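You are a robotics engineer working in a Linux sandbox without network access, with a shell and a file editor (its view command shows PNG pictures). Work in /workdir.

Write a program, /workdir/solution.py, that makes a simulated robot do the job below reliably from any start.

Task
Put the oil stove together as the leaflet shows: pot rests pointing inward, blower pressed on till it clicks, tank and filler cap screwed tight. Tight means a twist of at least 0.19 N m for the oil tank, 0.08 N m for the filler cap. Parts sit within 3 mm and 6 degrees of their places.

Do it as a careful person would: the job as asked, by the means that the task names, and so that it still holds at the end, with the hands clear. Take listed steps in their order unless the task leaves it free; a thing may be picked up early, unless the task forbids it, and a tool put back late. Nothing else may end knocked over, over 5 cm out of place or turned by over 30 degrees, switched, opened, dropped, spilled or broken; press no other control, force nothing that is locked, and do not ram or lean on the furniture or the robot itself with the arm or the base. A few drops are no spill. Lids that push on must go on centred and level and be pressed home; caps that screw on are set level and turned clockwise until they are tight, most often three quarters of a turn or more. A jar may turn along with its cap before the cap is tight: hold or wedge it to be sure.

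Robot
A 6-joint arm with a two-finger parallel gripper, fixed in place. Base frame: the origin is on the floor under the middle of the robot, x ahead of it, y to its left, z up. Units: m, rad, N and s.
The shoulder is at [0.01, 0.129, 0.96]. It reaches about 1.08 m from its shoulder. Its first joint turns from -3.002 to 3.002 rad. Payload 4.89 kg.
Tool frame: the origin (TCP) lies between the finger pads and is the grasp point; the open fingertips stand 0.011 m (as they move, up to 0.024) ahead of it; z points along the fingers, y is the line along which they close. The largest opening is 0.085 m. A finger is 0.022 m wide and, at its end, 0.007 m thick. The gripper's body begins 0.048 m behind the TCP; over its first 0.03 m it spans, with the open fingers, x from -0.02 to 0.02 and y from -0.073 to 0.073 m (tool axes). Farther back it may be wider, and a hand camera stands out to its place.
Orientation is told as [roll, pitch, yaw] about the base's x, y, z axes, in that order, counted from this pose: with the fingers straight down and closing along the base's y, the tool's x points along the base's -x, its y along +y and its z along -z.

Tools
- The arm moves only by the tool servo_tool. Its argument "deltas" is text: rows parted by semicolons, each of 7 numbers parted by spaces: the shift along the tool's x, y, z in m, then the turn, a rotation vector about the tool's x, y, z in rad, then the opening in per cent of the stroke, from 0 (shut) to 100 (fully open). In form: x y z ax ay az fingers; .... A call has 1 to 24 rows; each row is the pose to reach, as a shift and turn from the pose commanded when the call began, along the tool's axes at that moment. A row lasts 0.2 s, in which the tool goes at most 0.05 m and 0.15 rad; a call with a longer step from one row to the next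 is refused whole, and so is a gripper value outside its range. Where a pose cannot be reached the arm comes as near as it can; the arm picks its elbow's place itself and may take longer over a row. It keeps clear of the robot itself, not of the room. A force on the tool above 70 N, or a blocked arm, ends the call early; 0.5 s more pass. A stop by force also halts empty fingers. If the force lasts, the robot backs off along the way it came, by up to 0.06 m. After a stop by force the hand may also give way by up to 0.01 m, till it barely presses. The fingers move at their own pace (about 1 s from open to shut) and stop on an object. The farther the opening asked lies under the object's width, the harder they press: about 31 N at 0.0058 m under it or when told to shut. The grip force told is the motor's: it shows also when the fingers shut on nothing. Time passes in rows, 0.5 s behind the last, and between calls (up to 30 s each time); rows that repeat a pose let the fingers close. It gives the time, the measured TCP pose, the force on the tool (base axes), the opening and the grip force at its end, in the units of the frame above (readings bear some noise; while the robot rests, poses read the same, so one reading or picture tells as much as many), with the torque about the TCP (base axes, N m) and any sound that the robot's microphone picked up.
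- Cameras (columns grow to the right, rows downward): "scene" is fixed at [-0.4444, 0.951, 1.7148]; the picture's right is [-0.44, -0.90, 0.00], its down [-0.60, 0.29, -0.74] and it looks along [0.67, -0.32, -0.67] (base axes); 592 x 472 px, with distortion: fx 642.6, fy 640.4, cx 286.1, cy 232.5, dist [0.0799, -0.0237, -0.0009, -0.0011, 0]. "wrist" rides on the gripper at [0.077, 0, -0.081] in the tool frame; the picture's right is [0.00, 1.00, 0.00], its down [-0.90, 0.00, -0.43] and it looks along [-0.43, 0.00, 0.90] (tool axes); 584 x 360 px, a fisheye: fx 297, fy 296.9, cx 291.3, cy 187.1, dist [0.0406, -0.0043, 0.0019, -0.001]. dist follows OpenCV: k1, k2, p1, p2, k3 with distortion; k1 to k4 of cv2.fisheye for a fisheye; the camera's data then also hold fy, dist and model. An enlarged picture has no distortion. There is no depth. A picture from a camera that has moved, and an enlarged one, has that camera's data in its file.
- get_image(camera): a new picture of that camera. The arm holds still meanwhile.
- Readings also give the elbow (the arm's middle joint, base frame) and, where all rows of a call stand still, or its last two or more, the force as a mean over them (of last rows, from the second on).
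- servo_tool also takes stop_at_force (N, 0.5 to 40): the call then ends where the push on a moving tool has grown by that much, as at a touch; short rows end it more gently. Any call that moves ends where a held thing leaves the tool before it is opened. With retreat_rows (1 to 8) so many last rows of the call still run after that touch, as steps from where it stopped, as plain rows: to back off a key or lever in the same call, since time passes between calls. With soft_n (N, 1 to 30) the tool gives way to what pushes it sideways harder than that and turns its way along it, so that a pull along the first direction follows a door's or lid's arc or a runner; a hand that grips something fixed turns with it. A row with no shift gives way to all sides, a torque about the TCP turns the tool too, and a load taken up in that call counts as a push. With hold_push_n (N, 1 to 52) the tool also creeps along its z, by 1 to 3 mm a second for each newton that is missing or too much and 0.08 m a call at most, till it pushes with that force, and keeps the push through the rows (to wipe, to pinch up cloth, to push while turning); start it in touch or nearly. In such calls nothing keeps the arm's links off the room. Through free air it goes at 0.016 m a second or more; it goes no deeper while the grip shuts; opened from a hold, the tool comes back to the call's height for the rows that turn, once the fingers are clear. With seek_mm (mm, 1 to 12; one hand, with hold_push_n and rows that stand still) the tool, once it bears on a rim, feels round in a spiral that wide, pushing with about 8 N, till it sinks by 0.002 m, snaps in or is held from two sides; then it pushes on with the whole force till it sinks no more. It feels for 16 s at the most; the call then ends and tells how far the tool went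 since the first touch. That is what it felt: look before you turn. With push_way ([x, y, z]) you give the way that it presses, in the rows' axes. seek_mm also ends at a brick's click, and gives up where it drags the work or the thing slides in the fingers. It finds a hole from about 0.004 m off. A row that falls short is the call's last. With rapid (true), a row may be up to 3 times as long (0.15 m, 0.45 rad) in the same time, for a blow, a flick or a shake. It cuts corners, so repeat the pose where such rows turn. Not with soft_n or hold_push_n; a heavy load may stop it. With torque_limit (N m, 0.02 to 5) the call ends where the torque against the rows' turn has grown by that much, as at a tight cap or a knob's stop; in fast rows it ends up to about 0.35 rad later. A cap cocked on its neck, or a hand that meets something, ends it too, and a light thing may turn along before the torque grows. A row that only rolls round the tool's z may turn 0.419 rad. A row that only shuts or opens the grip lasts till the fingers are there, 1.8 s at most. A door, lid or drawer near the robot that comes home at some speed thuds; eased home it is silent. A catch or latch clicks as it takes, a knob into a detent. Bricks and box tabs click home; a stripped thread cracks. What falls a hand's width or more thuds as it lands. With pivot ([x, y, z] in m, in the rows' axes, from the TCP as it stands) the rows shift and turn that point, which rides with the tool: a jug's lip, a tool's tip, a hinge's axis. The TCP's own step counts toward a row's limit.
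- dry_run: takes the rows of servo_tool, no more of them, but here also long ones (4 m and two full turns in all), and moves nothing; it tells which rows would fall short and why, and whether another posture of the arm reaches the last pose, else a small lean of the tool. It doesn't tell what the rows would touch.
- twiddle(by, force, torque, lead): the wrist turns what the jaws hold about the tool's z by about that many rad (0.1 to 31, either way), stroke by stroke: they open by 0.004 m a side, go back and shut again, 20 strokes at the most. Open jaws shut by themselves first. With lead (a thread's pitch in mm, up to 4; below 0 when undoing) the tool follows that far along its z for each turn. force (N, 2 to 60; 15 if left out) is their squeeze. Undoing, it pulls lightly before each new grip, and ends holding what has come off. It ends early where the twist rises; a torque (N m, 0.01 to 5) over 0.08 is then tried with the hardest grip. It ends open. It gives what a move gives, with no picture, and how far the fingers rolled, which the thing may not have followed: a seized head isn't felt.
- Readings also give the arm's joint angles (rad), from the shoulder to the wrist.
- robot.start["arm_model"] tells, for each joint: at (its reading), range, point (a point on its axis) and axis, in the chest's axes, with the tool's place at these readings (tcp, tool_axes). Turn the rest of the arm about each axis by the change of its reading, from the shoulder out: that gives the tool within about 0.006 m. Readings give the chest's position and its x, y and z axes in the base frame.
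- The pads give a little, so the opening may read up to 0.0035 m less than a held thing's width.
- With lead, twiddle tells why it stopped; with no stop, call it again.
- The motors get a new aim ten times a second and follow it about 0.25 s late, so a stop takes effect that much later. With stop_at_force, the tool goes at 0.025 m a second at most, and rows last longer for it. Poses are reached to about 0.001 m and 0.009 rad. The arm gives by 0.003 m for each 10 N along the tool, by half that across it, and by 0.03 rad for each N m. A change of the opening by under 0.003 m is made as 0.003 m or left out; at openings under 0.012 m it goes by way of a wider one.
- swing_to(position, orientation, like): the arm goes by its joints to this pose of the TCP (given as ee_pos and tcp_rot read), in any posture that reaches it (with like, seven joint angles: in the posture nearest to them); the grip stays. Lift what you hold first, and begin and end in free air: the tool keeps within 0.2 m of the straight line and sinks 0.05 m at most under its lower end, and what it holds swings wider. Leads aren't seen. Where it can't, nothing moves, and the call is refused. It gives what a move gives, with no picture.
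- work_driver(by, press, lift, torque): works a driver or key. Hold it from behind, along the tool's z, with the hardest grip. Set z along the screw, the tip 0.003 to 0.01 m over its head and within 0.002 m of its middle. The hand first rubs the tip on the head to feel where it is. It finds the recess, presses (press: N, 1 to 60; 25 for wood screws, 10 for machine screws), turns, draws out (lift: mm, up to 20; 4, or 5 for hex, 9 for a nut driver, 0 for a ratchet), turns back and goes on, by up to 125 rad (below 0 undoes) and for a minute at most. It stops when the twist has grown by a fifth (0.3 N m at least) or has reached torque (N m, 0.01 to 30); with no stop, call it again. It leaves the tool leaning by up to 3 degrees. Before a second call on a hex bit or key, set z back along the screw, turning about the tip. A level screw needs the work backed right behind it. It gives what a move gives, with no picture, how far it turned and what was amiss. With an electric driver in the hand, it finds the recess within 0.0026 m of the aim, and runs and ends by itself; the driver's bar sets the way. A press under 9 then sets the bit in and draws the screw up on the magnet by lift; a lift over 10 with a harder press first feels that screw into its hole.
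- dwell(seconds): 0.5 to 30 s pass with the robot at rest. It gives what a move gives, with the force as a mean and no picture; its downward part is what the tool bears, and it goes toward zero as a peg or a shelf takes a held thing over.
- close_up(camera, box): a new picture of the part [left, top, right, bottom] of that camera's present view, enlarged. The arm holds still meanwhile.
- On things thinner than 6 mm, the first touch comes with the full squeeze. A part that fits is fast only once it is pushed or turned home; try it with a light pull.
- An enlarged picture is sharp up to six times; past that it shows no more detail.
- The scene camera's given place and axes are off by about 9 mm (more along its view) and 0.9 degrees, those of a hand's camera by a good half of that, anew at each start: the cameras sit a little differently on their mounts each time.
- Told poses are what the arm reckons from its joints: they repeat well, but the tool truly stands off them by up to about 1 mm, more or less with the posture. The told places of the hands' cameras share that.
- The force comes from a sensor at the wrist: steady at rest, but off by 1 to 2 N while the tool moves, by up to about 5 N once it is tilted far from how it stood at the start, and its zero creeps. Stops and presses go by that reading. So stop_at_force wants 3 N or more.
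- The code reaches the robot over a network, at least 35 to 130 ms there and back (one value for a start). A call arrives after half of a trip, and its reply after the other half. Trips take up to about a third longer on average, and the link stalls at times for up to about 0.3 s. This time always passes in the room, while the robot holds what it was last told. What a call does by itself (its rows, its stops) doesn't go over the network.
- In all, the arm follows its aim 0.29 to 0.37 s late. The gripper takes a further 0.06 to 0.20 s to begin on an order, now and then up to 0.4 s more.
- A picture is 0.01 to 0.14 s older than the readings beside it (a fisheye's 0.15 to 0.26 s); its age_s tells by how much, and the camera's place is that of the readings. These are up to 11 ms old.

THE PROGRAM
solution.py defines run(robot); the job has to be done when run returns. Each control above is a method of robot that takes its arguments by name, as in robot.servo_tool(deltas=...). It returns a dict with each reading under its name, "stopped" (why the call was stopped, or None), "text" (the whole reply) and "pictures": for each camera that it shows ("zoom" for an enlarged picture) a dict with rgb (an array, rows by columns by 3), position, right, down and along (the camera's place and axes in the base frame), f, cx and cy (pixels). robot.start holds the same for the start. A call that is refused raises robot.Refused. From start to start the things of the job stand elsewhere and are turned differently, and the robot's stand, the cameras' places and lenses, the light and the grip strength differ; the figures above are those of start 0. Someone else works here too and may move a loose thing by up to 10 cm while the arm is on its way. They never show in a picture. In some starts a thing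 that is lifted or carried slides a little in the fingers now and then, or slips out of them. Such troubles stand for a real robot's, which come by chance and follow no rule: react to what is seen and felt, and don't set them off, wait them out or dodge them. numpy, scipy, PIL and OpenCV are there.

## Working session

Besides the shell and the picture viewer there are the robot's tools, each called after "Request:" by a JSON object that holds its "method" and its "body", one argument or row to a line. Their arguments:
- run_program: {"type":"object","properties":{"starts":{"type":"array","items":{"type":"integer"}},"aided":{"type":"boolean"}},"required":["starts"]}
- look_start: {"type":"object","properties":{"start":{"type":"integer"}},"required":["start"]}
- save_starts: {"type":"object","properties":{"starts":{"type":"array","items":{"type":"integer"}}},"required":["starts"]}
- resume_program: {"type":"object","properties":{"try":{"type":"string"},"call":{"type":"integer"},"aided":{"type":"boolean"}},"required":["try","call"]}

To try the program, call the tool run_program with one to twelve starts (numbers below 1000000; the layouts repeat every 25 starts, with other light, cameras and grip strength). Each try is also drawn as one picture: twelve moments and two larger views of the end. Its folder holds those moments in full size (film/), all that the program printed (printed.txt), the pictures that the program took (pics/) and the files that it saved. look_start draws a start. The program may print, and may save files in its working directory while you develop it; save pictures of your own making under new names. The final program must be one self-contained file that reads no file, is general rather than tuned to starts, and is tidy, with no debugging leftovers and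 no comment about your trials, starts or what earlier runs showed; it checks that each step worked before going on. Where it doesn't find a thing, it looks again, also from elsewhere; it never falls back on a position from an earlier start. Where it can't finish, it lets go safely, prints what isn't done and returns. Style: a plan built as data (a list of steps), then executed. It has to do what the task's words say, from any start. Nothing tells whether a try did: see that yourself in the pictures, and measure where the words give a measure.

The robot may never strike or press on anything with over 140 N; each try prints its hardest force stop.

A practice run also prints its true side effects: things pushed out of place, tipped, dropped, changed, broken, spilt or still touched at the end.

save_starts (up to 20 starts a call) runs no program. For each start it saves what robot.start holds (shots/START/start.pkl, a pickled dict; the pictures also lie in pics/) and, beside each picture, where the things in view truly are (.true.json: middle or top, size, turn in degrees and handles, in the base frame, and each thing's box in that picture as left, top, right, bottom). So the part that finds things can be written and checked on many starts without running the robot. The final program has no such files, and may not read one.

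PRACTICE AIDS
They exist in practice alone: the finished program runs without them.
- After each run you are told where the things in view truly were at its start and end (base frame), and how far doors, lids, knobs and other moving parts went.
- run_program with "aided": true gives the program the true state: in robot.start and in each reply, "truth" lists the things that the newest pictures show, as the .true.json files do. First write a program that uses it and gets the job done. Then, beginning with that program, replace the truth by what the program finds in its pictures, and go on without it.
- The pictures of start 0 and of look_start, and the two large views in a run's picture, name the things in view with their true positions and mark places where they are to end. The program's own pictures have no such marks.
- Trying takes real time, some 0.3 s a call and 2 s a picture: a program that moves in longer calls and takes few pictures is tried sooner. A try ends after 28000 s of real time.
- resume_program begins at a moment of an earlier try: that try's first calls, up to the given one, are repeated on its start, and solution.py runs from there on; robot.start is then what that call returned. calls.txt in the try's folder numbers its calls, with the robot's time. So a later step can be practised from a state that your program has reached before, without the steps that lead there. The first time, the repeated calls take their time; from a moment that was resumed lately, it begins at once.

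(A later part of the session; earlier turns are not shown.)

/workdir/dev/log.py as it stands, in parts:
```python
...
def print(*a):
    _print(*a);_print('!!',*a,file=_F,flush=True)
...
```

Request:
{"method": "run_program", "body": {
  "starts": [170,171,172,173,174,175]
}}

```text
start 170: the program ran to its end; ended at 1024 s after 551 calls; force stops 0; side effects: none; picture: runs/056_start170/film.png
truly, at the start (base frame, m): stove base middle [0.474, 0.448, 0.791], turned 30.0 degrees; air riser middle [0.011, 0.74, 0.775], turned 137.0 degrees; brass burner head middle [0.193, 0.692, 0.753], turned 16.0 degrees; flame sleeve middle [0.308, 0.837, 0.794], turned 77.0 degrees; pot rest middle [0.791, 0.425, 0.795], turned 85.0 degrees; pot rest middle [0.695, 0.378, 0.795], turned 45.0 degrees; pot rest middle [0.676, 0.157, 0.795], turned -24.0 degrees; pot rest middle [0.811, 0.211, 0.795], turned -16.0 degrees; battery blower middle [0.287, 0.64, 0.767], turned 88.0 degrees; oil tank middle [0.173, 0.541, 0.768], turned -142.0 degrees; filler cap middle [0.543, 0.23, 0.747], turned -67.0 degrees; pot rest block middle [0.677, 0.238, 0.758], turned 45.0 degrees
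truly, at the end (base frame, m): stove base middle [0.474, 0.448, 0.791], turned 30.0 degrees; air riser middle [0.474, 0.448, 0.807], turned 83.0 degrees; brass burner head middle [0.473, 0.449, 0.842], turned -18.0 degrees; flame sleeve middle [0.475, 0.449, 0.826], turned 40.0 degrees; pot rest middle [0.527, 0.48, 0.852], turned 31.0 degrees; pot rest middle [0.443, 0.502, 0.852], turned 120.0 degrees; pot rest middle [0.506, 0.395, 0.852], turned -59.0 degrees; pot rest middle [0.42, 0.417, 0.852], turned -149.0 degrees; battery blower middle [0.332, 0.365, 0.813], turned -178.0 degrees; oil tank middle [0.616, 0.532, 0.882], turned -16.0 degrees; filler cap middle [0.616, 0.532, 0.926], turned -83.0 degrees
The stove is put together.

start 171: the program ran to its end; ended at 985 s after 452 calls; force stops 0; side effects: none; picture: runs/056_start171/film.png
truly, at the start (base frame, m): stove base middle [0.597, 0.547, 0.791], turned -43.0 degrees; air riser middle [0.303, 0.619, 0.775], turned 10.0 degrees; brass burner head middle [0.557, 0.83, 0.753], turned 57.0 degrees; flame sleeve middle [0.392, 0.78, 0.794], turned -126.0 degrees; pot rest middle [0.673, 0.224, 0.795], turned -24.0 degrees; pot rest middle [0.912, 0.25, 0.795], turned -142.0 degrees; pot rest middle [0.783, 0.139, 0.795], turned 57.0 degrees; pot rest middle [0.754, 0.638, 0.795], turned 16.0 degrees; battery blower middle [0.415, 0.442, 0.767], turned 43.0 degrees; oil tank middle [0.197, 0.766, 0.768], turned -101.0 degrees; filler cap middle [0.578, 0.336, 0.747], turned -64.0 degrees
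truly, at the end (base frame, m): stove base middle [0.596, 0.547, 0.791], turned -43.0 degrees; air riser middle [0.597, 0.547, 0.807], turned -5.0 degrees; brass burner head middle [0.597, 0.547, 0.842], turned 37.0 degrees; flame sleeve middle [0.597, 0.548, 0.826], turned -156.0 degrees; pot rest middle [0.551, 0.589, 0.852], turned 137.0 degrees; pot rest middle [0.555, 0.501, 0.852], turned -133.0 degrees; pot rest middle [0.642, 0.505, 0.852], turned -43.0 degrees; pot rest middle [0.639, 0.593, 0.852], turned 47.0 degrees; battery blower middle [0.475, 0.659, 0.813], turned -107.0 degrees; oil tank middle [0.718, 0.435, 0.882], turned -6.0 degrees; filler cap middle [0.718, 0.435, 0.926], turned -76.0 degrees
oil tank screwed onto the valve: the tank slipped out of the fingers
The stove is put together.

start 172: the program ran to its end; ended at 924 s after 441 calls; force stops 0; side effects: none; picture: runs/056_start172/film.png
truly, at the start (base frame, m): stove base middle [0.525, 0.539, 0.791], turned -45.0 degrees; air riser middle [0.597, 0.758, 0.775], turned 153.0 degrees; brass burner head middle [0.204, 0.681, 0.753], turned 146.0 degrees; flame sleeve middle [0.5, 0.945, 0.794], turned -101.0 degrees; pot rest middle [0.73, 0.588, 0.795], turned 42.0 degrees; pot rest middle [0.804, 0.217, 0.795], turned 106.0 degrees; pot rest middle [0.495, 0.339, 0.795], turned -37.0 degrees; pot rest middle [0.785, 0.537, 0.795], turned -167.0 degrees; battery blower middle [0.348, 0.725, 0.767], turned -102.0 degrees; oil tank middle [0.202, 0.812, 0.768], turned -40.0 degrees; filler cap middle [0.661, 0.326, 0.747], turned -147.0 degrees
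truly, at the end (base frame, m): stove base middle [0.525, 0.539, 0.791], turned -45.0 degrees; air riser middle [0.525, 0.538, 0.807], turned 153.0 degrees; brass burner head middle [0.525, 0.538, 0.842], turned 118.0 degrees; flame sleeve middle [0.525, 0.538, 0.826], turned -141.0 degrees; pot rest middle [0.569, 0.583, 0.852], turned 45.0 degrees; pot rest middle [0.568, 0.495, 0.852], turned -45.0 degrees; pot rest middle [0.48, 0.583, 0.852], turned 135.0 degrees; pot rest middle [0.481, 0.495, 0.852], turned -135.0 degrees; battery blower middle [0.408, 0.655, 0.813], turned -165.0 degrees; oil tank middle [0.641, 0.422, 0.882], turned -8.0 degrees; filler cap middle [0.641, 0.422, 0.926], turned -136.0 degrees
The stove is put together.

start 173: the program ran to its end; ended at 900 s after 429 calls; force stops 0; side effects: none; picture: runs/056_start173/film.png
truly, at the start (base frame, m): stove base middle [0.611, 0.433, 0.791], turned -39.0 degrees; air riser middle [0.359, 0.77, 0.775], turned 154.0 degrees; brass burner head middle [0.504, 0.72, 0.753], turned -11.0 degrees; flame sleeve middle [0.208, 0.732, 0.794], turned -69.0 degrees; pot rest middle [0.663, 0.121, 0.795], turned -103.0 degrees; pot rest middle [0.565, 0.179, 0.795], turned -28.0 degrees; pot rest middle [0.817, 0.054, 0.795], turned 106.0 degrees; pot rest middle [0.923, 0.353, 0.795], turned 98.0 degrees; battery blower middle [0.414, 0.621, 0.767], turned -152.0 degrees; oil tank middle [0.294, 0.463, 0.768], turned 143.0 degrees; filler cap middle [0.744, 0.027, 0.747], turned -104.0 degrees; pot rest block middle [0.768, 0.209, 0.758], turned 48.0 degrees
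truly, at the end (base frame, m): stove base middle [0.611, 0.433, 0.791], turned -39.0 degrees; air riser middle [0.612, 0.433, 0.807], turned 109.0 degrees; brass burner head middle [0.612, 0.433, 0.842], turned -43.0 degrees; flame sleeve middle [0.611, 0.433, 0.826], turned -108.0 degrees; pot rest middle [0.66, 0.394, 0.852], turned -39.0 degrees; pot rest middle [0.563, 0.471, 0.852], turned 141.0 degrees; pot rest middle [0.573, 0.384, 0.852], turned -129.0 degrees; pot rest middle [0.651, 0.481, 0.852], turned 51.0 degrees; battery blower middle [0.482, 0.536, 0.813], turned -145.0 degrees; oil tank middle [0.74, 0.329, 0.882], turned -13.0 degrees; filler cap middle [0.74, 0.329, 0.926], turned -106.0 degrees
The stove is put together.

start 174: the program ran to its end; ended at 858 s after 417 calls; force stops 0; side effects: none; picture: runs/056_start174/film.png
truly, at the start (base frame, m): stove base middle [0.603, 0.398, 0.791], turned 51.0 degrees; air riser middle [0.587, 0.628, 0.775], turned -51.0 degrees; brass burner head middle [0.389, 0.469, 0.753], turned -98.0 degrees; flame sleeve middle [0.399, 0.813, 0.794], turned -119.0 degrees; pot rest middle [0.634, 0.128, 0.795], turned -58.0 degrees; pot rest middle [0.721, 0.28, 0.795], turned -142.0 degrees; pot rest middle [0.832, 0.049, 0.795], turned 9.0 degrees; pot rest middle [0.69, 0.176, 0.795], turned -146.0 degrees; battery blower middle [0.235, 0.571, 0.767], turned 91.0 degrees; oil tank middle [0.308, 0.638, 0.768], turned 134.0 degrees; filler cap middle [0.819, 0.305, 0.747], turned -143.0 degrees
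truly, at the end (base frame, m): stove base middle [0.603, 0.398, 0.791], turned 51.0 degrees; air riser middle [0.603, 0.397, 0.807], turned -77.0 degrees; brass burner head middle [0.602, 0.397, 0.842], turned -120.0 degrees; flame sleeve middle [0.603, 0.398, 0.826], turned -160.0 degrees; pot rest middle [0.651, 0.358, 0.852], turned -40.0 degrees; pot rest middle [0.563, 0.35, 0.852], turned -129.0 degrees; pot rest middle [0.642, 0.446, 0.852], turned 51.0 degrees; pot rest middle [0.555, 0.437, 0.852], turned 141.0 degrees; battery blower middle [0.498, 0.27, 0.813], turned -144.0 degrees; oil tank middle [0.708, 0.525, 0.882], turned -41.0 degrees; filler cap middle [0.708, 0.525, 0.926], turned -150.0 degrees
The stove is put together.

start 175: the program ran to its end; ended at 967 s after 442 calls; force stops 0; side effects: none; picture: runs/056_start175/film.png
truly, at the start (base frame, m): stove base middle [0.525, 0.53, 0.791], turned -45.0 degrees; air riser middle [0.301, 0.508, 0.775], turned -93.0 degrees; brass burner head middle [0.297, 0.662, 0.753], turned -58.0 degrees; flame sleeve middle [0.474, 0.929, 0.794], turned -157.0 degrees; pot rest middle [0.78, 0.203, 0.795], turned -69.0 degrees; pot rest middle [0.65, 0.653, 0.795], turned -173.0 degrees; pot rest middle [0.584, 0.25, 0.795], turned -86.0 degrees; pot rest middle [0.742, 0.415, 0.795], turned -113.0 degrees; battery blower middle [0.396, 0.807, 0.767], turned -130.0 degrees; oil tank middle [0.253, 0.882, 0.768], turned 147.0 degrees; filler cap middle [0.503, 0.331, 0.747], turned 176.0 degrees
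truly, at the end (base frame, m): stove base middle [0.525, 0.53, 0.791], turned -45.0 degrees; air riser middle [0.526, 0.53, 0.807], turned -95.0 degrees; brass burner head middle [0.525, 0.531, 0.842], turned -76.0 degrees; flame sleeve middle [0.525, 0.53, 0.826], turned -164.0 degrees; pot rest middle [0.569, 0.486, 0.852], turned -44.0 degrees; pot rest middle [0.482, 0.486, 0.852], turned -135.0 degrees; pot rest middle [0.481, 0.574, 0.852], turned 135.0 degrees; pot rest middle [0.569, 0.574, 0.852], turned 45.0 degrees; battery blower middle [0.408, 0.646, 0.813], turned 43.0 degrees; oil tank middle [0.643, 0.414, 0.882], turned 17.0 degrees; filler cap middle [0.643, 0.414, 0.926], turned 145.0 degrees
The stove is put together.
```

Request:
{"method": "run_program", "body": {
  "starts": [176,177,179,185,186]
}}

```text
start 176: the program ran to its end; ended at 1100 s after 486 calls; force stops 0; side effects: none; picture: runs/057_start176/film.png
truly, at the start (base frame, m): stove base middle [0.609, 0.552, 0.791], turned -48.0 degrees; air riser middle [0.415, 0.491, 0.775], turned -145.0 degrees; brass burner head middle [0.509, 0.788, 0.753], turned -41.0 degrees; flame sleeve middle [0.43, 0.974, 0.794], turned 11.0 degrees; pot rest middle [0.943, 0.544, 0.795], turned 122.0 degrees; pot rest middle [0.871, 0.435, 0.795], turned 133.0 degrees; pot rest middle [0.864, 0.327, 0.795], turned -29.0 degrees; pot rest middle [0.637, 0.275, 0.795], turned 15.0 degrees; battery blower middle [0.348, 0.779, 0.767], turned 87.0 degrees; oil tank middle [0.254, 0.672, 0.768], turned -98.0 degrees; filler cap middle [0.587, 0.324, 0.747], turned 113.0 degrees
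truly, at the end (base frame, m): stove base middle [0.609, 0.551, 0.791], turned -48.0 degrees; air riser middle [0.609, 0.551, 0.807], turned -149.0 degrees; brass burner head middle [0.609, 0.551, 0.842], turned -46.0 degrees; flame sleeve middle [0.608, 0.551, 0.826], turned -36.0 degrees; pot rest middle [0.651, 0.505, 0.852], turned -48.0 degrees; pot rest middle [0.563, 0.51, 0.852], turned -138.0 degrees; pot rest middle [0.655, 0.593, 0.852], turned 42.0 degrees; pot rest middle [0.567, 0.598, 0.852], turned 132.0 degrees; battery blower middle [0.498, 0.673, 0.813], turned -177.0 degrees; oil tank middle [0.719, 0.429, 0.882], turned 29.0 degrees; filler cap middle [0.719, 0.429, 0.928], turned -33.0 degrees
oil tank screwed onto the valve: the tank slipped out of the fingers
The stove is put together.

start 177: the program ran to its end; ended at 1011 s after 485 calls; force stops 0; side effects: none; picture: runs/057_start177/film.png
truly, at the start (base frame, m): stove base middle [0.513, 0.554, 0.791], turned 53.0 degrees; air riser middle [0.177, 0.609, 0.775], turned -15.0 degrees; brass burner head middle [0.385, 0.688, 0.753], turned 32.0 degrees; flame sleeve middle [0.433, 0.807, 0.794], turned 171.0 degrees; pot rest middle [0.77, 0.527, 0.795], turned -74.0 degrees; pot rest middle [0.547, 0.258, 0.795], turned -82.0 degrees; pot rest middle [0.634, 0.378, 0.795], turned 39.0 degrees; pot rest middle [0.883, 0.43, 0.795], turned -49.0 degrees; battery blower middle [0.255, 0.692, 0.767], turned -62.0 degrees; oil tank middle [0.27, 0.916, 0.768], turned 74.0 degrees; filler cap middle [0.56, 0.343, 0.747], turned -20.0 degrees
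truly, at the end (base frame, m): stove base middle [0.513, 0.554, 0.791], turned 53.0 degrees; air riser middle [0.513, 0.554, 0.807], turned -43.0 degrees; brass burner head middle [0.514, 0.555, 0.842], turned -21.0 degrees; flame sleeve middle [0.513, 0.555, 0.826], turned 145.0 degrees; pot rest middle [0.475, 0.505, 0.852], turned -127.0 degrees; pot rest middle [0.464, 0.593, 0.852], turned 142.0 degrees; pot rest middle [0.562, 0.517, 0.852], turned -37.0 degrees; pot rest middle [0.551, 0.604, 0.852], turned 52.0 degrees; battery blower middle [0.413, 0.423, 0.813], turned -143.0 degrees; oil tank middle [0.614, 0.685, 0.882], turned 113.0 degrees; filler cap middle [0.614, 0.685, 0.926], turned -98.0 degrees
burner head into the riser: the head is not as it was
The stove is put together.

start 179: the program ran to its end; ended at 877 s after 405 calls; force stops 0; side effects: none; picture: runs/057_start179/film.png
truly, at the start (base frame, m): stove base middle [0.581, 0.467, 0.791], turned -44.0 degrees; air riser middle [0.378, 0.891, 0.775], turned -38.0 degrees; brass burner head middle [0.34, 0.652, 0.753], turned -131.0 degrees; flame sleeve middle [0.169, 0.707, 0.794], turned 67.0 degrees; pot rest middle [0.771, 0.339, 0.795], turned 53.0 degrees; pot rest middle [0.712, 0.61, 0.795], turned -53.0 degrees; pot rest middle [0.935, 0.39, 0.795], turned -112.0 degrees; pot rest middle [0.555, 0.248, 0.795], turned 56.0 degrees; battery blower middle [0.408, 0.758, 0.767], turned 128.0 degrees; oil tank middle [0.297, 0.508, 0.768], turned -58.0 degrees; filler cap middle [0.854, 0.191, 0.747], turned 35.0 degrees
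truly, at the end (base frame, m): stove base middle [0.581, 0.467, 0.791], turned -44.0 degrees; air riser middle [0.581, 0.467, 0.807], turned -61.0 degrees; brass burner head middle [0.581, 0.468, 0.842], turned -161.0 degrees; flame sleeve middle [0.581, 0.467, 0.826], turned 21.0 degrees; pot rest middle [0.625, 0.424, 0.852], turned -44.0 degrees; pot rest middle [0.624, 0.512, 0.852], turned 46.0 degrees; pot rest middle [0.537, 0.423, 0.852], turned -135.0 degrees; pot rest middle [0.536, 0.51, 0.852], turned 135.0 degrees; battery blower middle [0.462, 0.582, 0.813], turned -135.0 degrees; oil tank middle [0.699, 0.352, 0.882], turned -11.0 degrees; filler cap middle [0.699, 0.352, 0.926], turned 19.0 degrees
The stove is put together.

start 185: the program ran to its end; ended at 950 s after 414 calls; force stops 0; side effects: none; picture: runs/057_start185/film.png
truly, at the start (base frame, m): stove base middle [0.709, -0.165, 0.791], turned -134.0 degrees; air riser middle [0.815, 0.071, 0.775], turned -118.0 degrees; brass burner head middle [0.926, -0.043, 0.753], turned -156.0 degrees; flame sleeve middle [0.996, 0.024, 0.794], turned 138.0 degrees; pot rest middle [0.527, -0.072, 0.795], turned -88.0 degrees; pot rest middle [0.419, -0.23, 0.795], turned 30.0 degrees; pot rest middle [0.672, -0.547, 0.795], turned -83.0 degrees; pot rest middle [0.285, -0.4, 0.795], turned -103.0 degrees; battery blower middle [0.927, 0.172, 0.767], turned 76.0 degrees; oil tank middle [0.671, 0.07, 0.768], turned -161.0 degrees; filler cap middle [0.536, -0.353, 0.747], turned 120.0 degrees
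truly, at the end (base frame, m): stove base middle [0.708, -0.165, 0.791], turned -134.0 degrees; air riser middle [0.709, -0.165, 0.807], turned -136.0 degrees; brass burner head middle [0.709, -0.164, 0.842], turned -137.0 degrees; flame sleeve middle [0.708, -0.165, 0.826], turned 53.0 degrees; pot rest middle [0.664, -0.121, 0.852], turned 136.0 degrees; pot rest middle [0.665, -0.21, 0.852], turned -134.0 degrees; pot rest middle [0.753, -0.208, 0.852], turned -44.0 degrees; pot rest middle [0.752, -0.12, 0.852], turned 46.0 degrees; battery blower middle [0.823, -0.046, 0.813], turned 151.0 degrees; oil tank middle [0.594, -0.283, 0.882], turned -70.0 degrees; filler cap middle [0.594, -0.283, 0.926], turned 120.0 degrees
burner head into the riser: the head is not as it was
The stove is put together.

start 186: the program ran to its end; ended at 1342 s after 639 calls; force stops 0; side effects: none; picture: runs/057_start186/film.png
truly, at the start (base frame, m): stove base middle [0.681, 0.567, 0.791], turned -44.0 degrees; air riser middle [0.437, 0.742, 0.775], turned -95.0 degrees; brass burner head middle [0.353, 0.744, 0.753], turned -122.0 degrees; flame sleeve middle [0.499, 0.81, 0.794], turned 123.0 degrees; pot rest middle [0.849, 0.17, 0.795], turned 97.0 degrees; pot rest middle [0.663, 0.331, 0.795], turned 6.0 degrees; pot rest middle [0.705, 0.273, 0.795], turned 56.0 degrees; pot rest middle [0.959, 0.562, 0.795], turned 65.0 degrees; battery blower middle [0.503, 0.501, 0.767], turned 142.0 degrees; oil tank middle [0.343, 0.628, 0.768], turned -144.0 degrees; filler cap middle [0.908, 0.259, 0.747], turned -95.0 degrees
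truly, at the end (base frame, m): stove base middle [0.681, 0.567, 0.791], turned -44.0 degrees; air riser middle [0.681, 0.567, 0.807], turned -117.0 degrees; brass burner head middle [0.682, 0.568, 0.842], turned 122.0 degrees; flame sleeve middle [0.681, 0.568, 0.826], turned 104.0 degrees; pot rest middle [0.638, 0.522, 0.852], turned -134.0 degrees; pot rest middle [0.724, 0.612, 0.852], turned 46.0 degrees; pot rest middle [0.726, 0.524, 0.852], turned -44.0 degrees; pot rest middle [0.636, 0.611, 0.852], turned 136.0 degrees; battery blower middle [0.562, 0.681, 0.813], turned -158.0 degrees; oil tank middle [0.8, 0.453, 0.882], turned 10.0 degrees; filler cap middle [0.8, 0.453, 0.926], turned -99.0 degrees
burner head into the riser: the head slipped out of the fingers
flame sleeve into the bowl: the sleeve is not as it was
pot rest 1 into a socket, fin inward: the pot rest slipped out of the fingers
The stove is put together.
```

View /workdir/runs/057_start176/film.png

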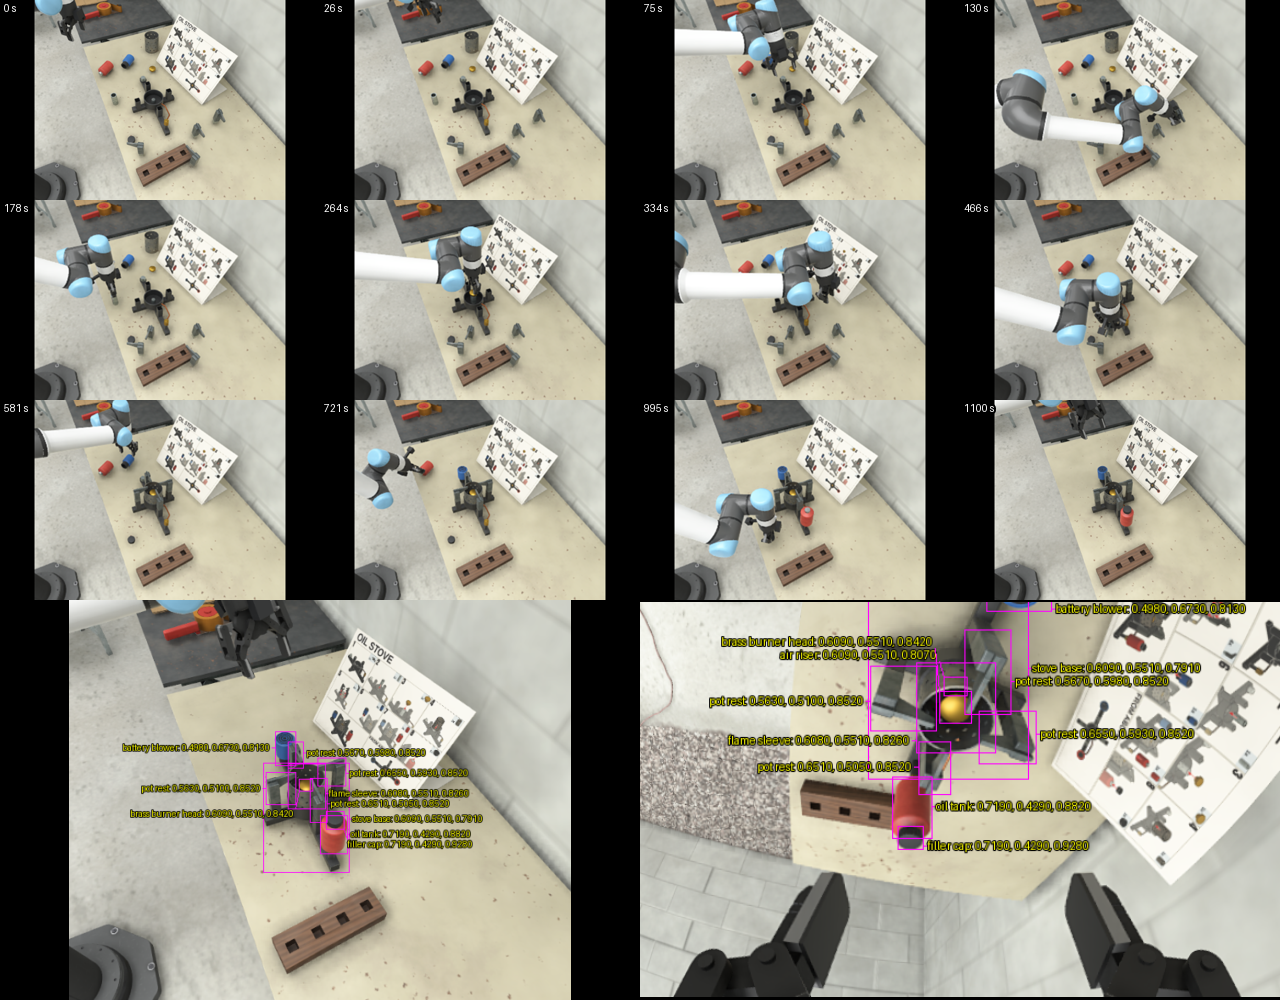

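```bash
cd /workdir; tail -85 runs/057_start176/calls.txt | awk '{printf "%s:%s:%s ",$1,$2,substr($4,1,1)}'; echo; echo; grep -h -A400 "== filler" runs/047_start137/log.txt | grep -v "^snug\|^held\|^carrier\|^confirm" | cut -c1-170 | head -32
```

```text
402:900.8:s 403:905.7:s 404:907.1:s 405:912.6:s 406:917.4:s 407:918.6:s 408:919.7:s 409:921.3:s 410:926.9:s 411:931.8:s 412:933.6:s 413:939.1:s 414:943.9:s 415:945.1:s 416:946.3:s 417:947.5:s 418:949.0:s 419:953.6:s 420:955.0:s 421:959.5:s 422:961.1:s 423:962.3:s 424:963.7:s 425:967.6:s 426:968.8:d 427:968.9:c 428:979.4:s 429:980.8:s 430:986.3:s 431:987.5:d 432:987.6:c 433:989.2:s 434:991.5:s 435:993.1:s 436:995.2:s 437:996.4:d 438:996.5:c 439:1002.7:s 440:1008.3:s 441:1011.9:s 442:1013.0:d 443:1013.1:c 444:1015.2:s 445:1017.2:s 446:1018.3:d 447:1018.4:c 448:1020.4:s 449:1021.5:s 450:1022.7:s 451:1024.9:s 452:1030.6:s 453:1035.6:s 454:1037.0:s 455:1038.3:s 456:1039.7:s 457:1041.9:s 458:1047.5:s 459:1052.3:s 460:1053.4:s 461:1054.6:s 462:1056.2:s 463:1057.2:s 464:1058.6:s 465:1059.7:s 466:1061.3:s 467:1062.5:s 468:1063.9:s 469:1066.4:s 470:1067.6:d 471:1067.7:c 472:1074.0:s 473:1075.1:d 474:1075.3:c 475:1078.5:s 476:1079.7:d 477:1079.8:c 478:1083.4:s 479:1084.5:d 480:1084.6:c 481:1088.1:s 482:1089.2:d 483:1089.3:c 484:1095.8:s 485:1097.8:s 486:1099.4:s 

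== filler cap screwed onto the tank : 792.7
move True <488.9 -306.4 739.7 mm -0.0 0.0 -48.0 deg> <0.0 0.0 25.9 mm 0.0 180.0 0.0 deg> <607.5 -446.9 917.7 mm -0.2 0.2 107.0 deg>
loose 0.9494 1 <0.0 -0.3 0.1 mm 0.0 -0.0 9.1 deg> #86
gripped 0.0339 0.0338
way up [0 0 3]
inserted <-0.1 0.1 5.1 mm 0.2 -0.2 -0.2 deg> [0.2 0.2 0.9]
wring 5.498 <607.2 -447.0 919.2 mm -0.3 0.1 151.9 deg> [0.1 0 3.4] [0.03 0.03 0.05] 
pull 0.22 0
pull -2.68 0
pull -5.78 0
again <0.0 0.5 0.0 mm 0.3 -0.2 0.1 deg>
gripped 0.0336 0.0338
wring 5.498 <606.6 -447.7 916.0 mm -0.5 -0.5 -114.7 deg> [0.9 -0.4 1.5] [0.03 0.02 -0.12] stopped in row 8: the torque grew by the amount as
again <0.2 0.8 0.1 mm -0.1 -0.1 -0.1 deg>
gripped 0.0339 0.0338
twist 0.2901 heard: snap
seated cap [0.956 0.926] <-0.4 0.0 0.9 mm -0.0 -0.1 -0.0 deg> #93
== inspect : 896.0
seated sleeve [0.821 0.816] <-0.7 -0.6 0.3 mm -0.2 -0.1 0.1 deg> #95
seated tank [0.95 0.954] <-0.7 0.1 -0.3 mm -0.1 0.1 0.2 deg> #97
seated blower [0.805 0.804] <0.2 0.2 0.1 mm 0.1 -0.1 0.1 deg> #99
seated head [0.764 0.756] <-0.3 0.0 -1.2 mm -0.7 0.4 -0.0 deg> #101
seated pot rest [0.787 0.786] <0.2 0.4 0.6 mm 0.1 0.2 -0.4 deg> #103
seated pot rest [0.805 0.806] <0.1 0.0 0.2 mm -0.1 -0.2 -0.2 deg> #105
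seated pot rest [0.748 0.757] <-0.2 0.1 -0.2 mm -0.1 -0.1 -0.2 deg> #107
seated pot rest [0.854 0.858] <0.5 0.0 0.0 mm 0.2 -0.1 0.1 deg> #109
seated cap [0.822 0.817] <0.1 -0.2 0.3 mm 0.1 0.2 0.0 deg> #111
!! The stove is put together.
```

```bash
cd /workdir && cat > solution.py <<'E'
def run(robot):
    def show(r):
        print(" | ".join(l for l in r["text"].split("\n") if not l.startswith(("elbow","chest","joints allow"))))
    show(robot.start)
    r = robot.get_image(camera="scene")
    print([t for t in r.get("truth", []) if "cap" in t["name"] or "tank" in t["name"]])
    robot.close_up(camera="wrist", box=[146, 90, 438, 270])
    show(robot.dwell(seconds=0.5))
E
```

```text
(no output)
```

Request:
{"method": "resume_program", "body": {
  "try": "057_start176",
  "call": 453,
  "aided": true
}}

```text
start 176: the program ran to its end; ended at 1037 s after 3 calls; force stops 0; side effects: stove lid is still touched; picture: runs/058_start176/film.png
truly, at the start (base frame, m): stove base middle [0.609, 0.552, 0.791], turned -48.0 degrees; air riser middle [0.415, 0.491, 0.775], turned -145.0 degrees; brass burner head middle [0.509, 0.788, 0.753], turned -41.0 degrees; flame sleeve middle [0.43, 0.974, 0.794], turned 11.0 degrees; pot rest middle [0.943, 0.544, 0.795], turned 122.0 degrees; pot rest middle [0.871, 0.435, 0.795], turned 133.0 degrees; pot rest middle [0.864, 0.327, 0.795], turned -29.0 degrees; pot rest middle [0.637, 0.275, 0.795], turned 15.0 degrees; battery blower middle [0.348, 0.779, 0.767], turned 87.0 degrees; oil tank middle [0.254, 0.672, 0.768], turned -98.0 degrees; filler cap middle [0.587, 0.324, 0.747], turned 113.0 degrees
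truly, at the end (base frame, m): stove base middle [0.609, 0.551, 0.791], turned -48.0 degrees; air riser middle [0.609, 0.551, 0.807], turned -149.0 degrees; brass burner head middle [0.609, 0.551, 0.842], turned -46.0 degrees; flame sleeve middle [0.608, 0.551, 0.826], turned -36.0 degrees; pot rest middle [0.651, 0.505, 0.852], turned -48.0 degrees; pot rest middle [0.563, 0.51, 0.852], turned -138.0 degrees; pot rest middle [0.655, 0.593, 0.852], turned 42.0 degrees; pot rest middle [0.567, 0.598, 0.852], turned 132.0 degrees; battery blower middle [0.498, 0.673, 0.813], turned -177.0 degrees; oil tank middle [0.719, 0.429, 0.882], turned 29.0 degrees; filler cap middle [0.719, 0.429, 0.928], turned -30.0 degrees; pot rest block middle [0.773, 0.271, 0.758], turned 49.0 degrees; leaflet middle [0.728, 0.84, 0.873], turned -34.0 degrees
clock: 1035.6 | ee_pos: [0.7198, 0.4296, 0.9401] | tcp_rot: [0.002, 0.009, -2.402] | ft_force: [0.0, 0.0, 2.3] | wrist_torque: [-0.05, 0.1, -0.02] | opening: 0.0337 | grasp_force: 36.4 | joint angles: [0.405, 0.757, 0.0, 1.038, 1.805, 1.571, 2.808]
[{'name': 'oil tank', 'centre': [0.719, 0.429, 0.882], 'size': [0.056, 0.056, 0.094], 'yaw': 29.0, 'tilt': 0, 'foot_top_z': [0.835, 0.929]}, {'name': 'filler cap', 'centre': [0.719, 0.429, 0.928], 'size': [0.034, 0.034, 0.015], 'yaw': -30.0, 'tilt': 0, 'foot_top_z': [0.92, 0.935]}]
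clock: 1037.0 | ee_pos: [0.7198, 0.4296, 0.9401] | tcp_rot: [0.002, 0.009, -2.402] | ft_force: [0.0, -0.2, 2.5] | mean force: [-0.06, -0.28, 2.5] | wrist_torque: [-0.01, 0.08, -0.02] | opening: 0.0337 | grasp_force: 35.6 | joint angles: [0.405, 0.757, 0.0, 1.038, 1.805, 1.571, 2.808]
```

Request:
{"method": "resume_program", "body": {
  "try": "057_start176",
  "call": 467,
  "aided": true
}}

```text
start 176: the program ran to its end; ended at 1064 s after 3 calls; force stops 0; side effects: stove tank is still touched; stove lid is still touched; picture: runs/059_start176/film.png
truly, at the start (base frame, m): stove base middle [0.609, 0.552, 0.791], turned -48.0 degrees; air riser middle [0.415, 0.491, 0.775], turned -145.0 degrees; brass burner head middle [0.509, 0.788, 0.753], turned -41.0 degrees; flame sleeve middle [0.43, 0.974, 0.794], turned 11.0 degrees; pot rest middle [0.943, 0.544, 0.795], turned 122.0 degrees; pot rest middle [0.871, 0.435, 0.795], turned 133.0 degrees; pot rest middle [0.864, 0.327, 0.795], turned -29.0 degrees; pot rest middle [0.637, 0.275, 0.795], turned 15.0 degrees; battery blower middle [0.348, 0.779, 0.767], turned 87.0 degrees; oil tank middle [0.254, 0.672, 0.768], turned -98.0 degrees; filler cap middle [0.587, 0.324, 0.747], turned 113.0 degrees
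truly, at the end (base frame, m): stove base middle [0.609, 0.551, 0.791], turned -48.0 degrees; air riser middle [0.609, 0.551, 0.807], turned -149.0 degrees; brass burner head middle [0.609, 0.551, 0.842], turned -46.0 degrees; flame sleeve middle [0.608, 0.551, 0.826], turned -36.0 degrees; pot rest middle [0.651, 0.505, 0.852], turned -48.0 degrees; pot rest middle [0.563, 0.51, 0.852], turned -138.0 degrees; pot rest middle [0.655, 0.593, 0.852], turned 42.0 degrees; battery blower middle [0.498, 0.673, 0.813], turned -177.0 degrees; oil tank middle [0.719, 0.429, 0.882], turned 29.0 degrees; filler cap middle [0.719, 0.429, 0.928], turned -33.0 degrees; pot rest block middle [0.773, 0.271, 0.758], turned 49.0 degrees; leaflet middle [0.728, 0.84, 0.873], turned -34.0 degrees
clock: 1062.5 | ee_pos: [0.7201, 0.429, 0.9384] | tcp_rot: [0.0, 0.004, 3.082] | ft_force: [0.2, 0.0, 0.4] | wrist_torque: [-0.02, 0.0, 0.22] | opening: 0.0332 | grasp_force: 35.1 | joint angles: [0.405, 0.761, 0.0, 1.035, 1.798, 1.573, -2.677]
[{'name': 'oil tank', 'centre': [0.719, 0.429, 0.882], 'size': [0.056, 0.056, 0.094], 'yaw': 29.0, 'tilt': 0, 'foot_top_z': [0.835, 0.929]}, {'name': 'filler cap', 'centre': [0.719, 0.429, 0.928], 'size': [0.034, 0.034, 0.015], 'yaw': -33.0, 'tilt': 0, 'foot_top_z': [0.92, 0.935]}]
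clock: 1063.9 | ee_pos: [0.7201, 0.429, 0.9384] | tcp_rot: [0.0, 0.004, 3.079] | ft_force: [0.2, 0.0, 0.1] | mean force: [0.09, 0.04, -0.06] | wrist_torque: [-0.02, 0.02, 0.18] | opening: 0.0332 | grasp_force: 43.2 | joint angles: [0.405, 0.761, 0.0, 1.035, 1.798, 1.573, -2.674]
```

```bash
cd /workdir && cp final_054.py solution.py; ls -d runs/05[89]* runs/06* 2>/dev/null
```

```text
runs/058_start176
runs/059_start176
```

```bash
cd /workdir; ls; cat src/80_hand.py
```

```text
base_fit.pkl
dev
final_049.py
final_050.py
final_054.py
grip.pkl
load.py
m2.py
m3.py
m4.py
meas.pkl
meas.py
mk.sh
mont.py
o1.txt
o2.txt
pics
runs
shots
solution.py
src
src_030
src_034
src_038
src_044
src_047
src_049
src_050
src_054
src_old
start0
t.py
t10.py
t11.py
t12.py
t13.py
t14.py
t15.py
t16.py
t17.py
t18.py
t2.py
t20.py
t21.py
t22.py
t23.py
t3.py
t4.py
t5.py
t6.py
t7.py
t8.py
t9.py
te.py
tp.py
tp_a.txt
tp_b.txt
tq.py
tq_a.txt
tq_b.txt
tr.py
ts.py
v
xlib.py


# ---------------------------------------------------------------------------------------- hand

class Hand:
    """Moves the tool about the bench, with or without a part in its fingers."""

    def __init__(self, arm, bench):
        self.arm, self.bench = arm, bench
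        self.held = None  # the part in the fingers
        self.grip = None  # the way in which it lies there

    def holding(self, pose):
        """The tool's pose when the held part has this one."""
        return pose @ self.grip.tool

    def follow(self, poses, **options):
        stopped = self.arm.follow(poses, **options)
        if self.held:
            self.held.pose = self.arm.pose @ inv(self.grip.tool)
            if "left the tool" in (stopped or "") or self.arm.opening < self.grip.width - 5 * MM:
                part, self.held = self.held, None
                self.bench.things.remove(part)
                log("lost", part.pose, stopped, self.arm.opening, self.arm.heard)
                raise Setback(f"the {part.name} slipped out of the fingers")
        return stopped

    def travel(self, goal, wary_within=0.0):
        """Takes the tool to a pose in free air, around everything; the wary last stretch ends at any touch."""
        if not self.bench.kinematics.solve(goal)[1][0]:
            raise Setback("a pose is out of reach")
        finder = Pathfinder(self.bench, self.arm.grip, self.held, self.grip)
        way = (finder.carrying_route if self.held else finder.route)(self.arm.pose, goal)
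        brisk = list(itertools.takewhile(lambda pose: gap(pose, goal)[0] >= wary_within, way))
        stopped = (self.follow(brisk)
                   or self.follow(resample([self.arm.pose, *way[len(brisk):]], 5 * MM, 0.1), stop_at_force=12))
        if stopped or gap(self.arm.pose, goal)[0] > 8 * MM:
            raise Setback(f"the arm was held up on its way ({stopped})")

    def carry_over(self, pose):
        """Carries the held part to just so high over a pose that it would touch nothing if it had slid."""
        poses = np.array([shift(z=rise * MM) @ pose for rise in range(0, 90, 10)])
        room = self.bench.room(spheres_at(poses, self.held.shape.spheres), self.bench.besides(self.held))
        self.travel(self.bench.kinematics.within_reach(self.holding(poses[np.argmax(room)])))

    def glide(self, goal):
        """A short straight move in free air."""
        stopped = self.follow(line(self.arm.pose, goal, 0.005, 0.06) + [goal], stop_at_force=20)
        if stopped:
            raise Setback(f"the arm was held up ({stopped})")

    def come_down(self, goal):
        """Glides across to above a pose, and only then down to it."""
        height = self.arm.pose[2, 3] - goal[2, 3]
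        if height > 5 * MM:
            self.glide(self.bench.kinematics.within_reach(shift(z=height) @ goal))
        self.glide(goal)

    def home_in(self, goal):
        """Takes out the arm's play: glides to the goal until the tool is measured to be there."""
        for _ in range(3):
            if gap(self.arm.pose, goal)[0] > 0.35 * MM:
                self.glide(goal)

    def creep(self, goal, force, step=2 * MM):
        """A slow straight move that ends at a touch; returns whether it did."""
        return bool(self.follow(line(self.arm.pose, goal, step), stop_at_force=force))

    def lift(self):
        """Raises the held part a little; returns whether it has caught on something."""
        way = Pathfinder(self.bench, self.arm.grip, self.held, self.grip).way_up(self.arm.pose)
        log("way up", (way[0] - self.arm.pose)[:3, 3] / MM)
        return bool(self.follow(resample([self.arm.pose, *way], 5 * MM, 0.1), stop_at_force=14))

    def push(self, poses, force, **options):
        """Goes through the poses while pushing straight down."""
        return self.follow(poses, hold_push_n=force, push_way=(-self.arm.pose[2, :3]).tolist(), **options)

    def withdraw(self):
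        """Draws the open fingers back and up from where they are."""
        for back, up in (0.03, 0), (0, 0.08):
            goal = self.bench.kinematics.within_reach(shift(z=up) @ self.arm.pose @ shift(z=-back))
            self.follow(line(self.arm.pose, goal, 0.015))

    def take(self, part, grip):
        """Goes on to a part from the stand-off and shuts the fingers on it."""
        self.glide(part.pose @ grip.tool @ shift(z=-grip.back))
        if self.creep(part.pose @ grip.tool, 6, 5 * MM):
            raise Setback(f"the fingers met something on the way to the {part.name}")
        self.held, self.grip = part, grip
        self.shut()

    def shut(self):
        self.arm.grip = max(self.grip.width - 10 * MM, 0)
        self.follow([self.arm.pose])
        if abs(self.arm.opening - self.grip.width) > 2 * MM:
            self.arm.rest()
        log("gripped", self.arm.opening, self.grip.width)
        if abs(self.arm.opening - self.grip.width) > 4 * MM:
            raise Setback(f"the {self.release().name} does not lie right between the fingers")

    def loosen(self):
        part, self.held = self.held, None
        self.arm.set_grip(self.grip.opening)
        return part

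    def back_off(self):
        """Draws the open fingers back until they are clear of the part that they held."""
        self.glide(self.bench.kinematics.within_reach(self.arm.pose @ shift(z=-self.grip.back)))

    def release(self):
        part = self.loosen()
        self.back_off()
        return part

    def pull_holds(self, hanging):
        """Tries with a light pull whether the held part is fast; hanging is the force as it hangs free."""
        height = self.arm.pose[2, 3]
        for _ in range(12):
            rise = np.clip((self.arm.force[2] - hanging + 6) * ARM_GIVE / 2, 1 * MM, 3 * MM)
            self.follow([shift(z=rise) @ self.arm.pose] * 3)
            log("pull", self.arm.force[2] - hanging, self.arm.pose[2, 3] - height)
            if self.arm.pose[2, 3] > height + 4 * MM:
                break
            if self.arm.force[2] < hanging - 5:
                return True
        return False

    def wring(self, angle, twist):
        """One clockwise stroke about the held part's axis under a light push; returns whether it met this twist."""
        count = int(angle / 0.125) + 1
        poses = [about_vertical(self.held.pose[:3, 3], -angle * (index + 1) / count) @ self.arm.pose
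                 for index in range(count)]
        stopped = self.push(poses + poses[-1:], 4, torque_limit=twist)
        log("wring", angle, self.held.pose, self.arm.force, self.arm.torque, (stopped or "")[:50])
        return bool(stopped)

    def twist_on(self, part):
        """The wrist's reading of the twist about a part's axis."""
        lever = self.arm.pose[:3, 3] - part.pose[:3, 3]
        return self.arm.torque[2] + np.cross(lever, self.arm.force)[2]

    def tighten(self, angle, twist):
        """Turns the held part on in small steps until it takes this twist, and opens; returns the twist it took."""
        part, slack = self.held, self.twist_on(self.held)
        for _ in range(int(min(angle, 1.0) / 0.025)):
            self.follow([about_vertical(part.pose[:3, 3], -0.025) @ self.arm.pose] * 2)
            loaded = self.twist_on(part)
            log("snug", loaded - slack)
            if loaded - slack > twist:
                break
        self.loosen()
        log("twist", loaded - self.twist_on(part), self.arm.heard)
        return loaded - self.twist_on(part)

    def take_again(self, part, tool):
        """Turns the open fingers back round a part to this pose of the tool and shuts them; returns the angle."""
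        first, now = tool @ inv(self.grip.tool), self.arm.pose @ inv(self.grip.tool)
        axis, back = first[:3, 3], (heading(first) - heading(now) + 0.2) % (2 * np.pi) - 0.2
        self.follow([about_vertical(axis, -left) @ tool for left in np.linspace(back, 0, int(abs(back) / 0.13) + 2)])
        self.home_in(tool)
        log("again", inv(tool) @ self.arm.pose)
        self.held = part
        self.shut()
        return back

    def press_on(self, part, force):
        """Presses on the top of a part with the shut fingertips."""
        fingers = hand_spheres(0.0)[0]
        tips = apply(self.arm.pose, fingers[:, :3] * [1, 0, 1])
        top = apply(part.pose, np.array([0, 0, part.shape.corners[:, 2].max()]))
        touch = shift(*top - tips[np.argmin(tips[:, 2])] + [0, 0, fingers[0, 3]]) @ self.arm.pose
        self.withdraw()
        self.arm.set_grip(0.0)
        self.travel(shift(z=LIFT) @ touch)
        if self.creep(shift(z=-5 * MM) @ touch, 5):
            self.push([self.arm.pose] * 8, force)
        self.glide(shift(z=LIFT) @ touch)
```

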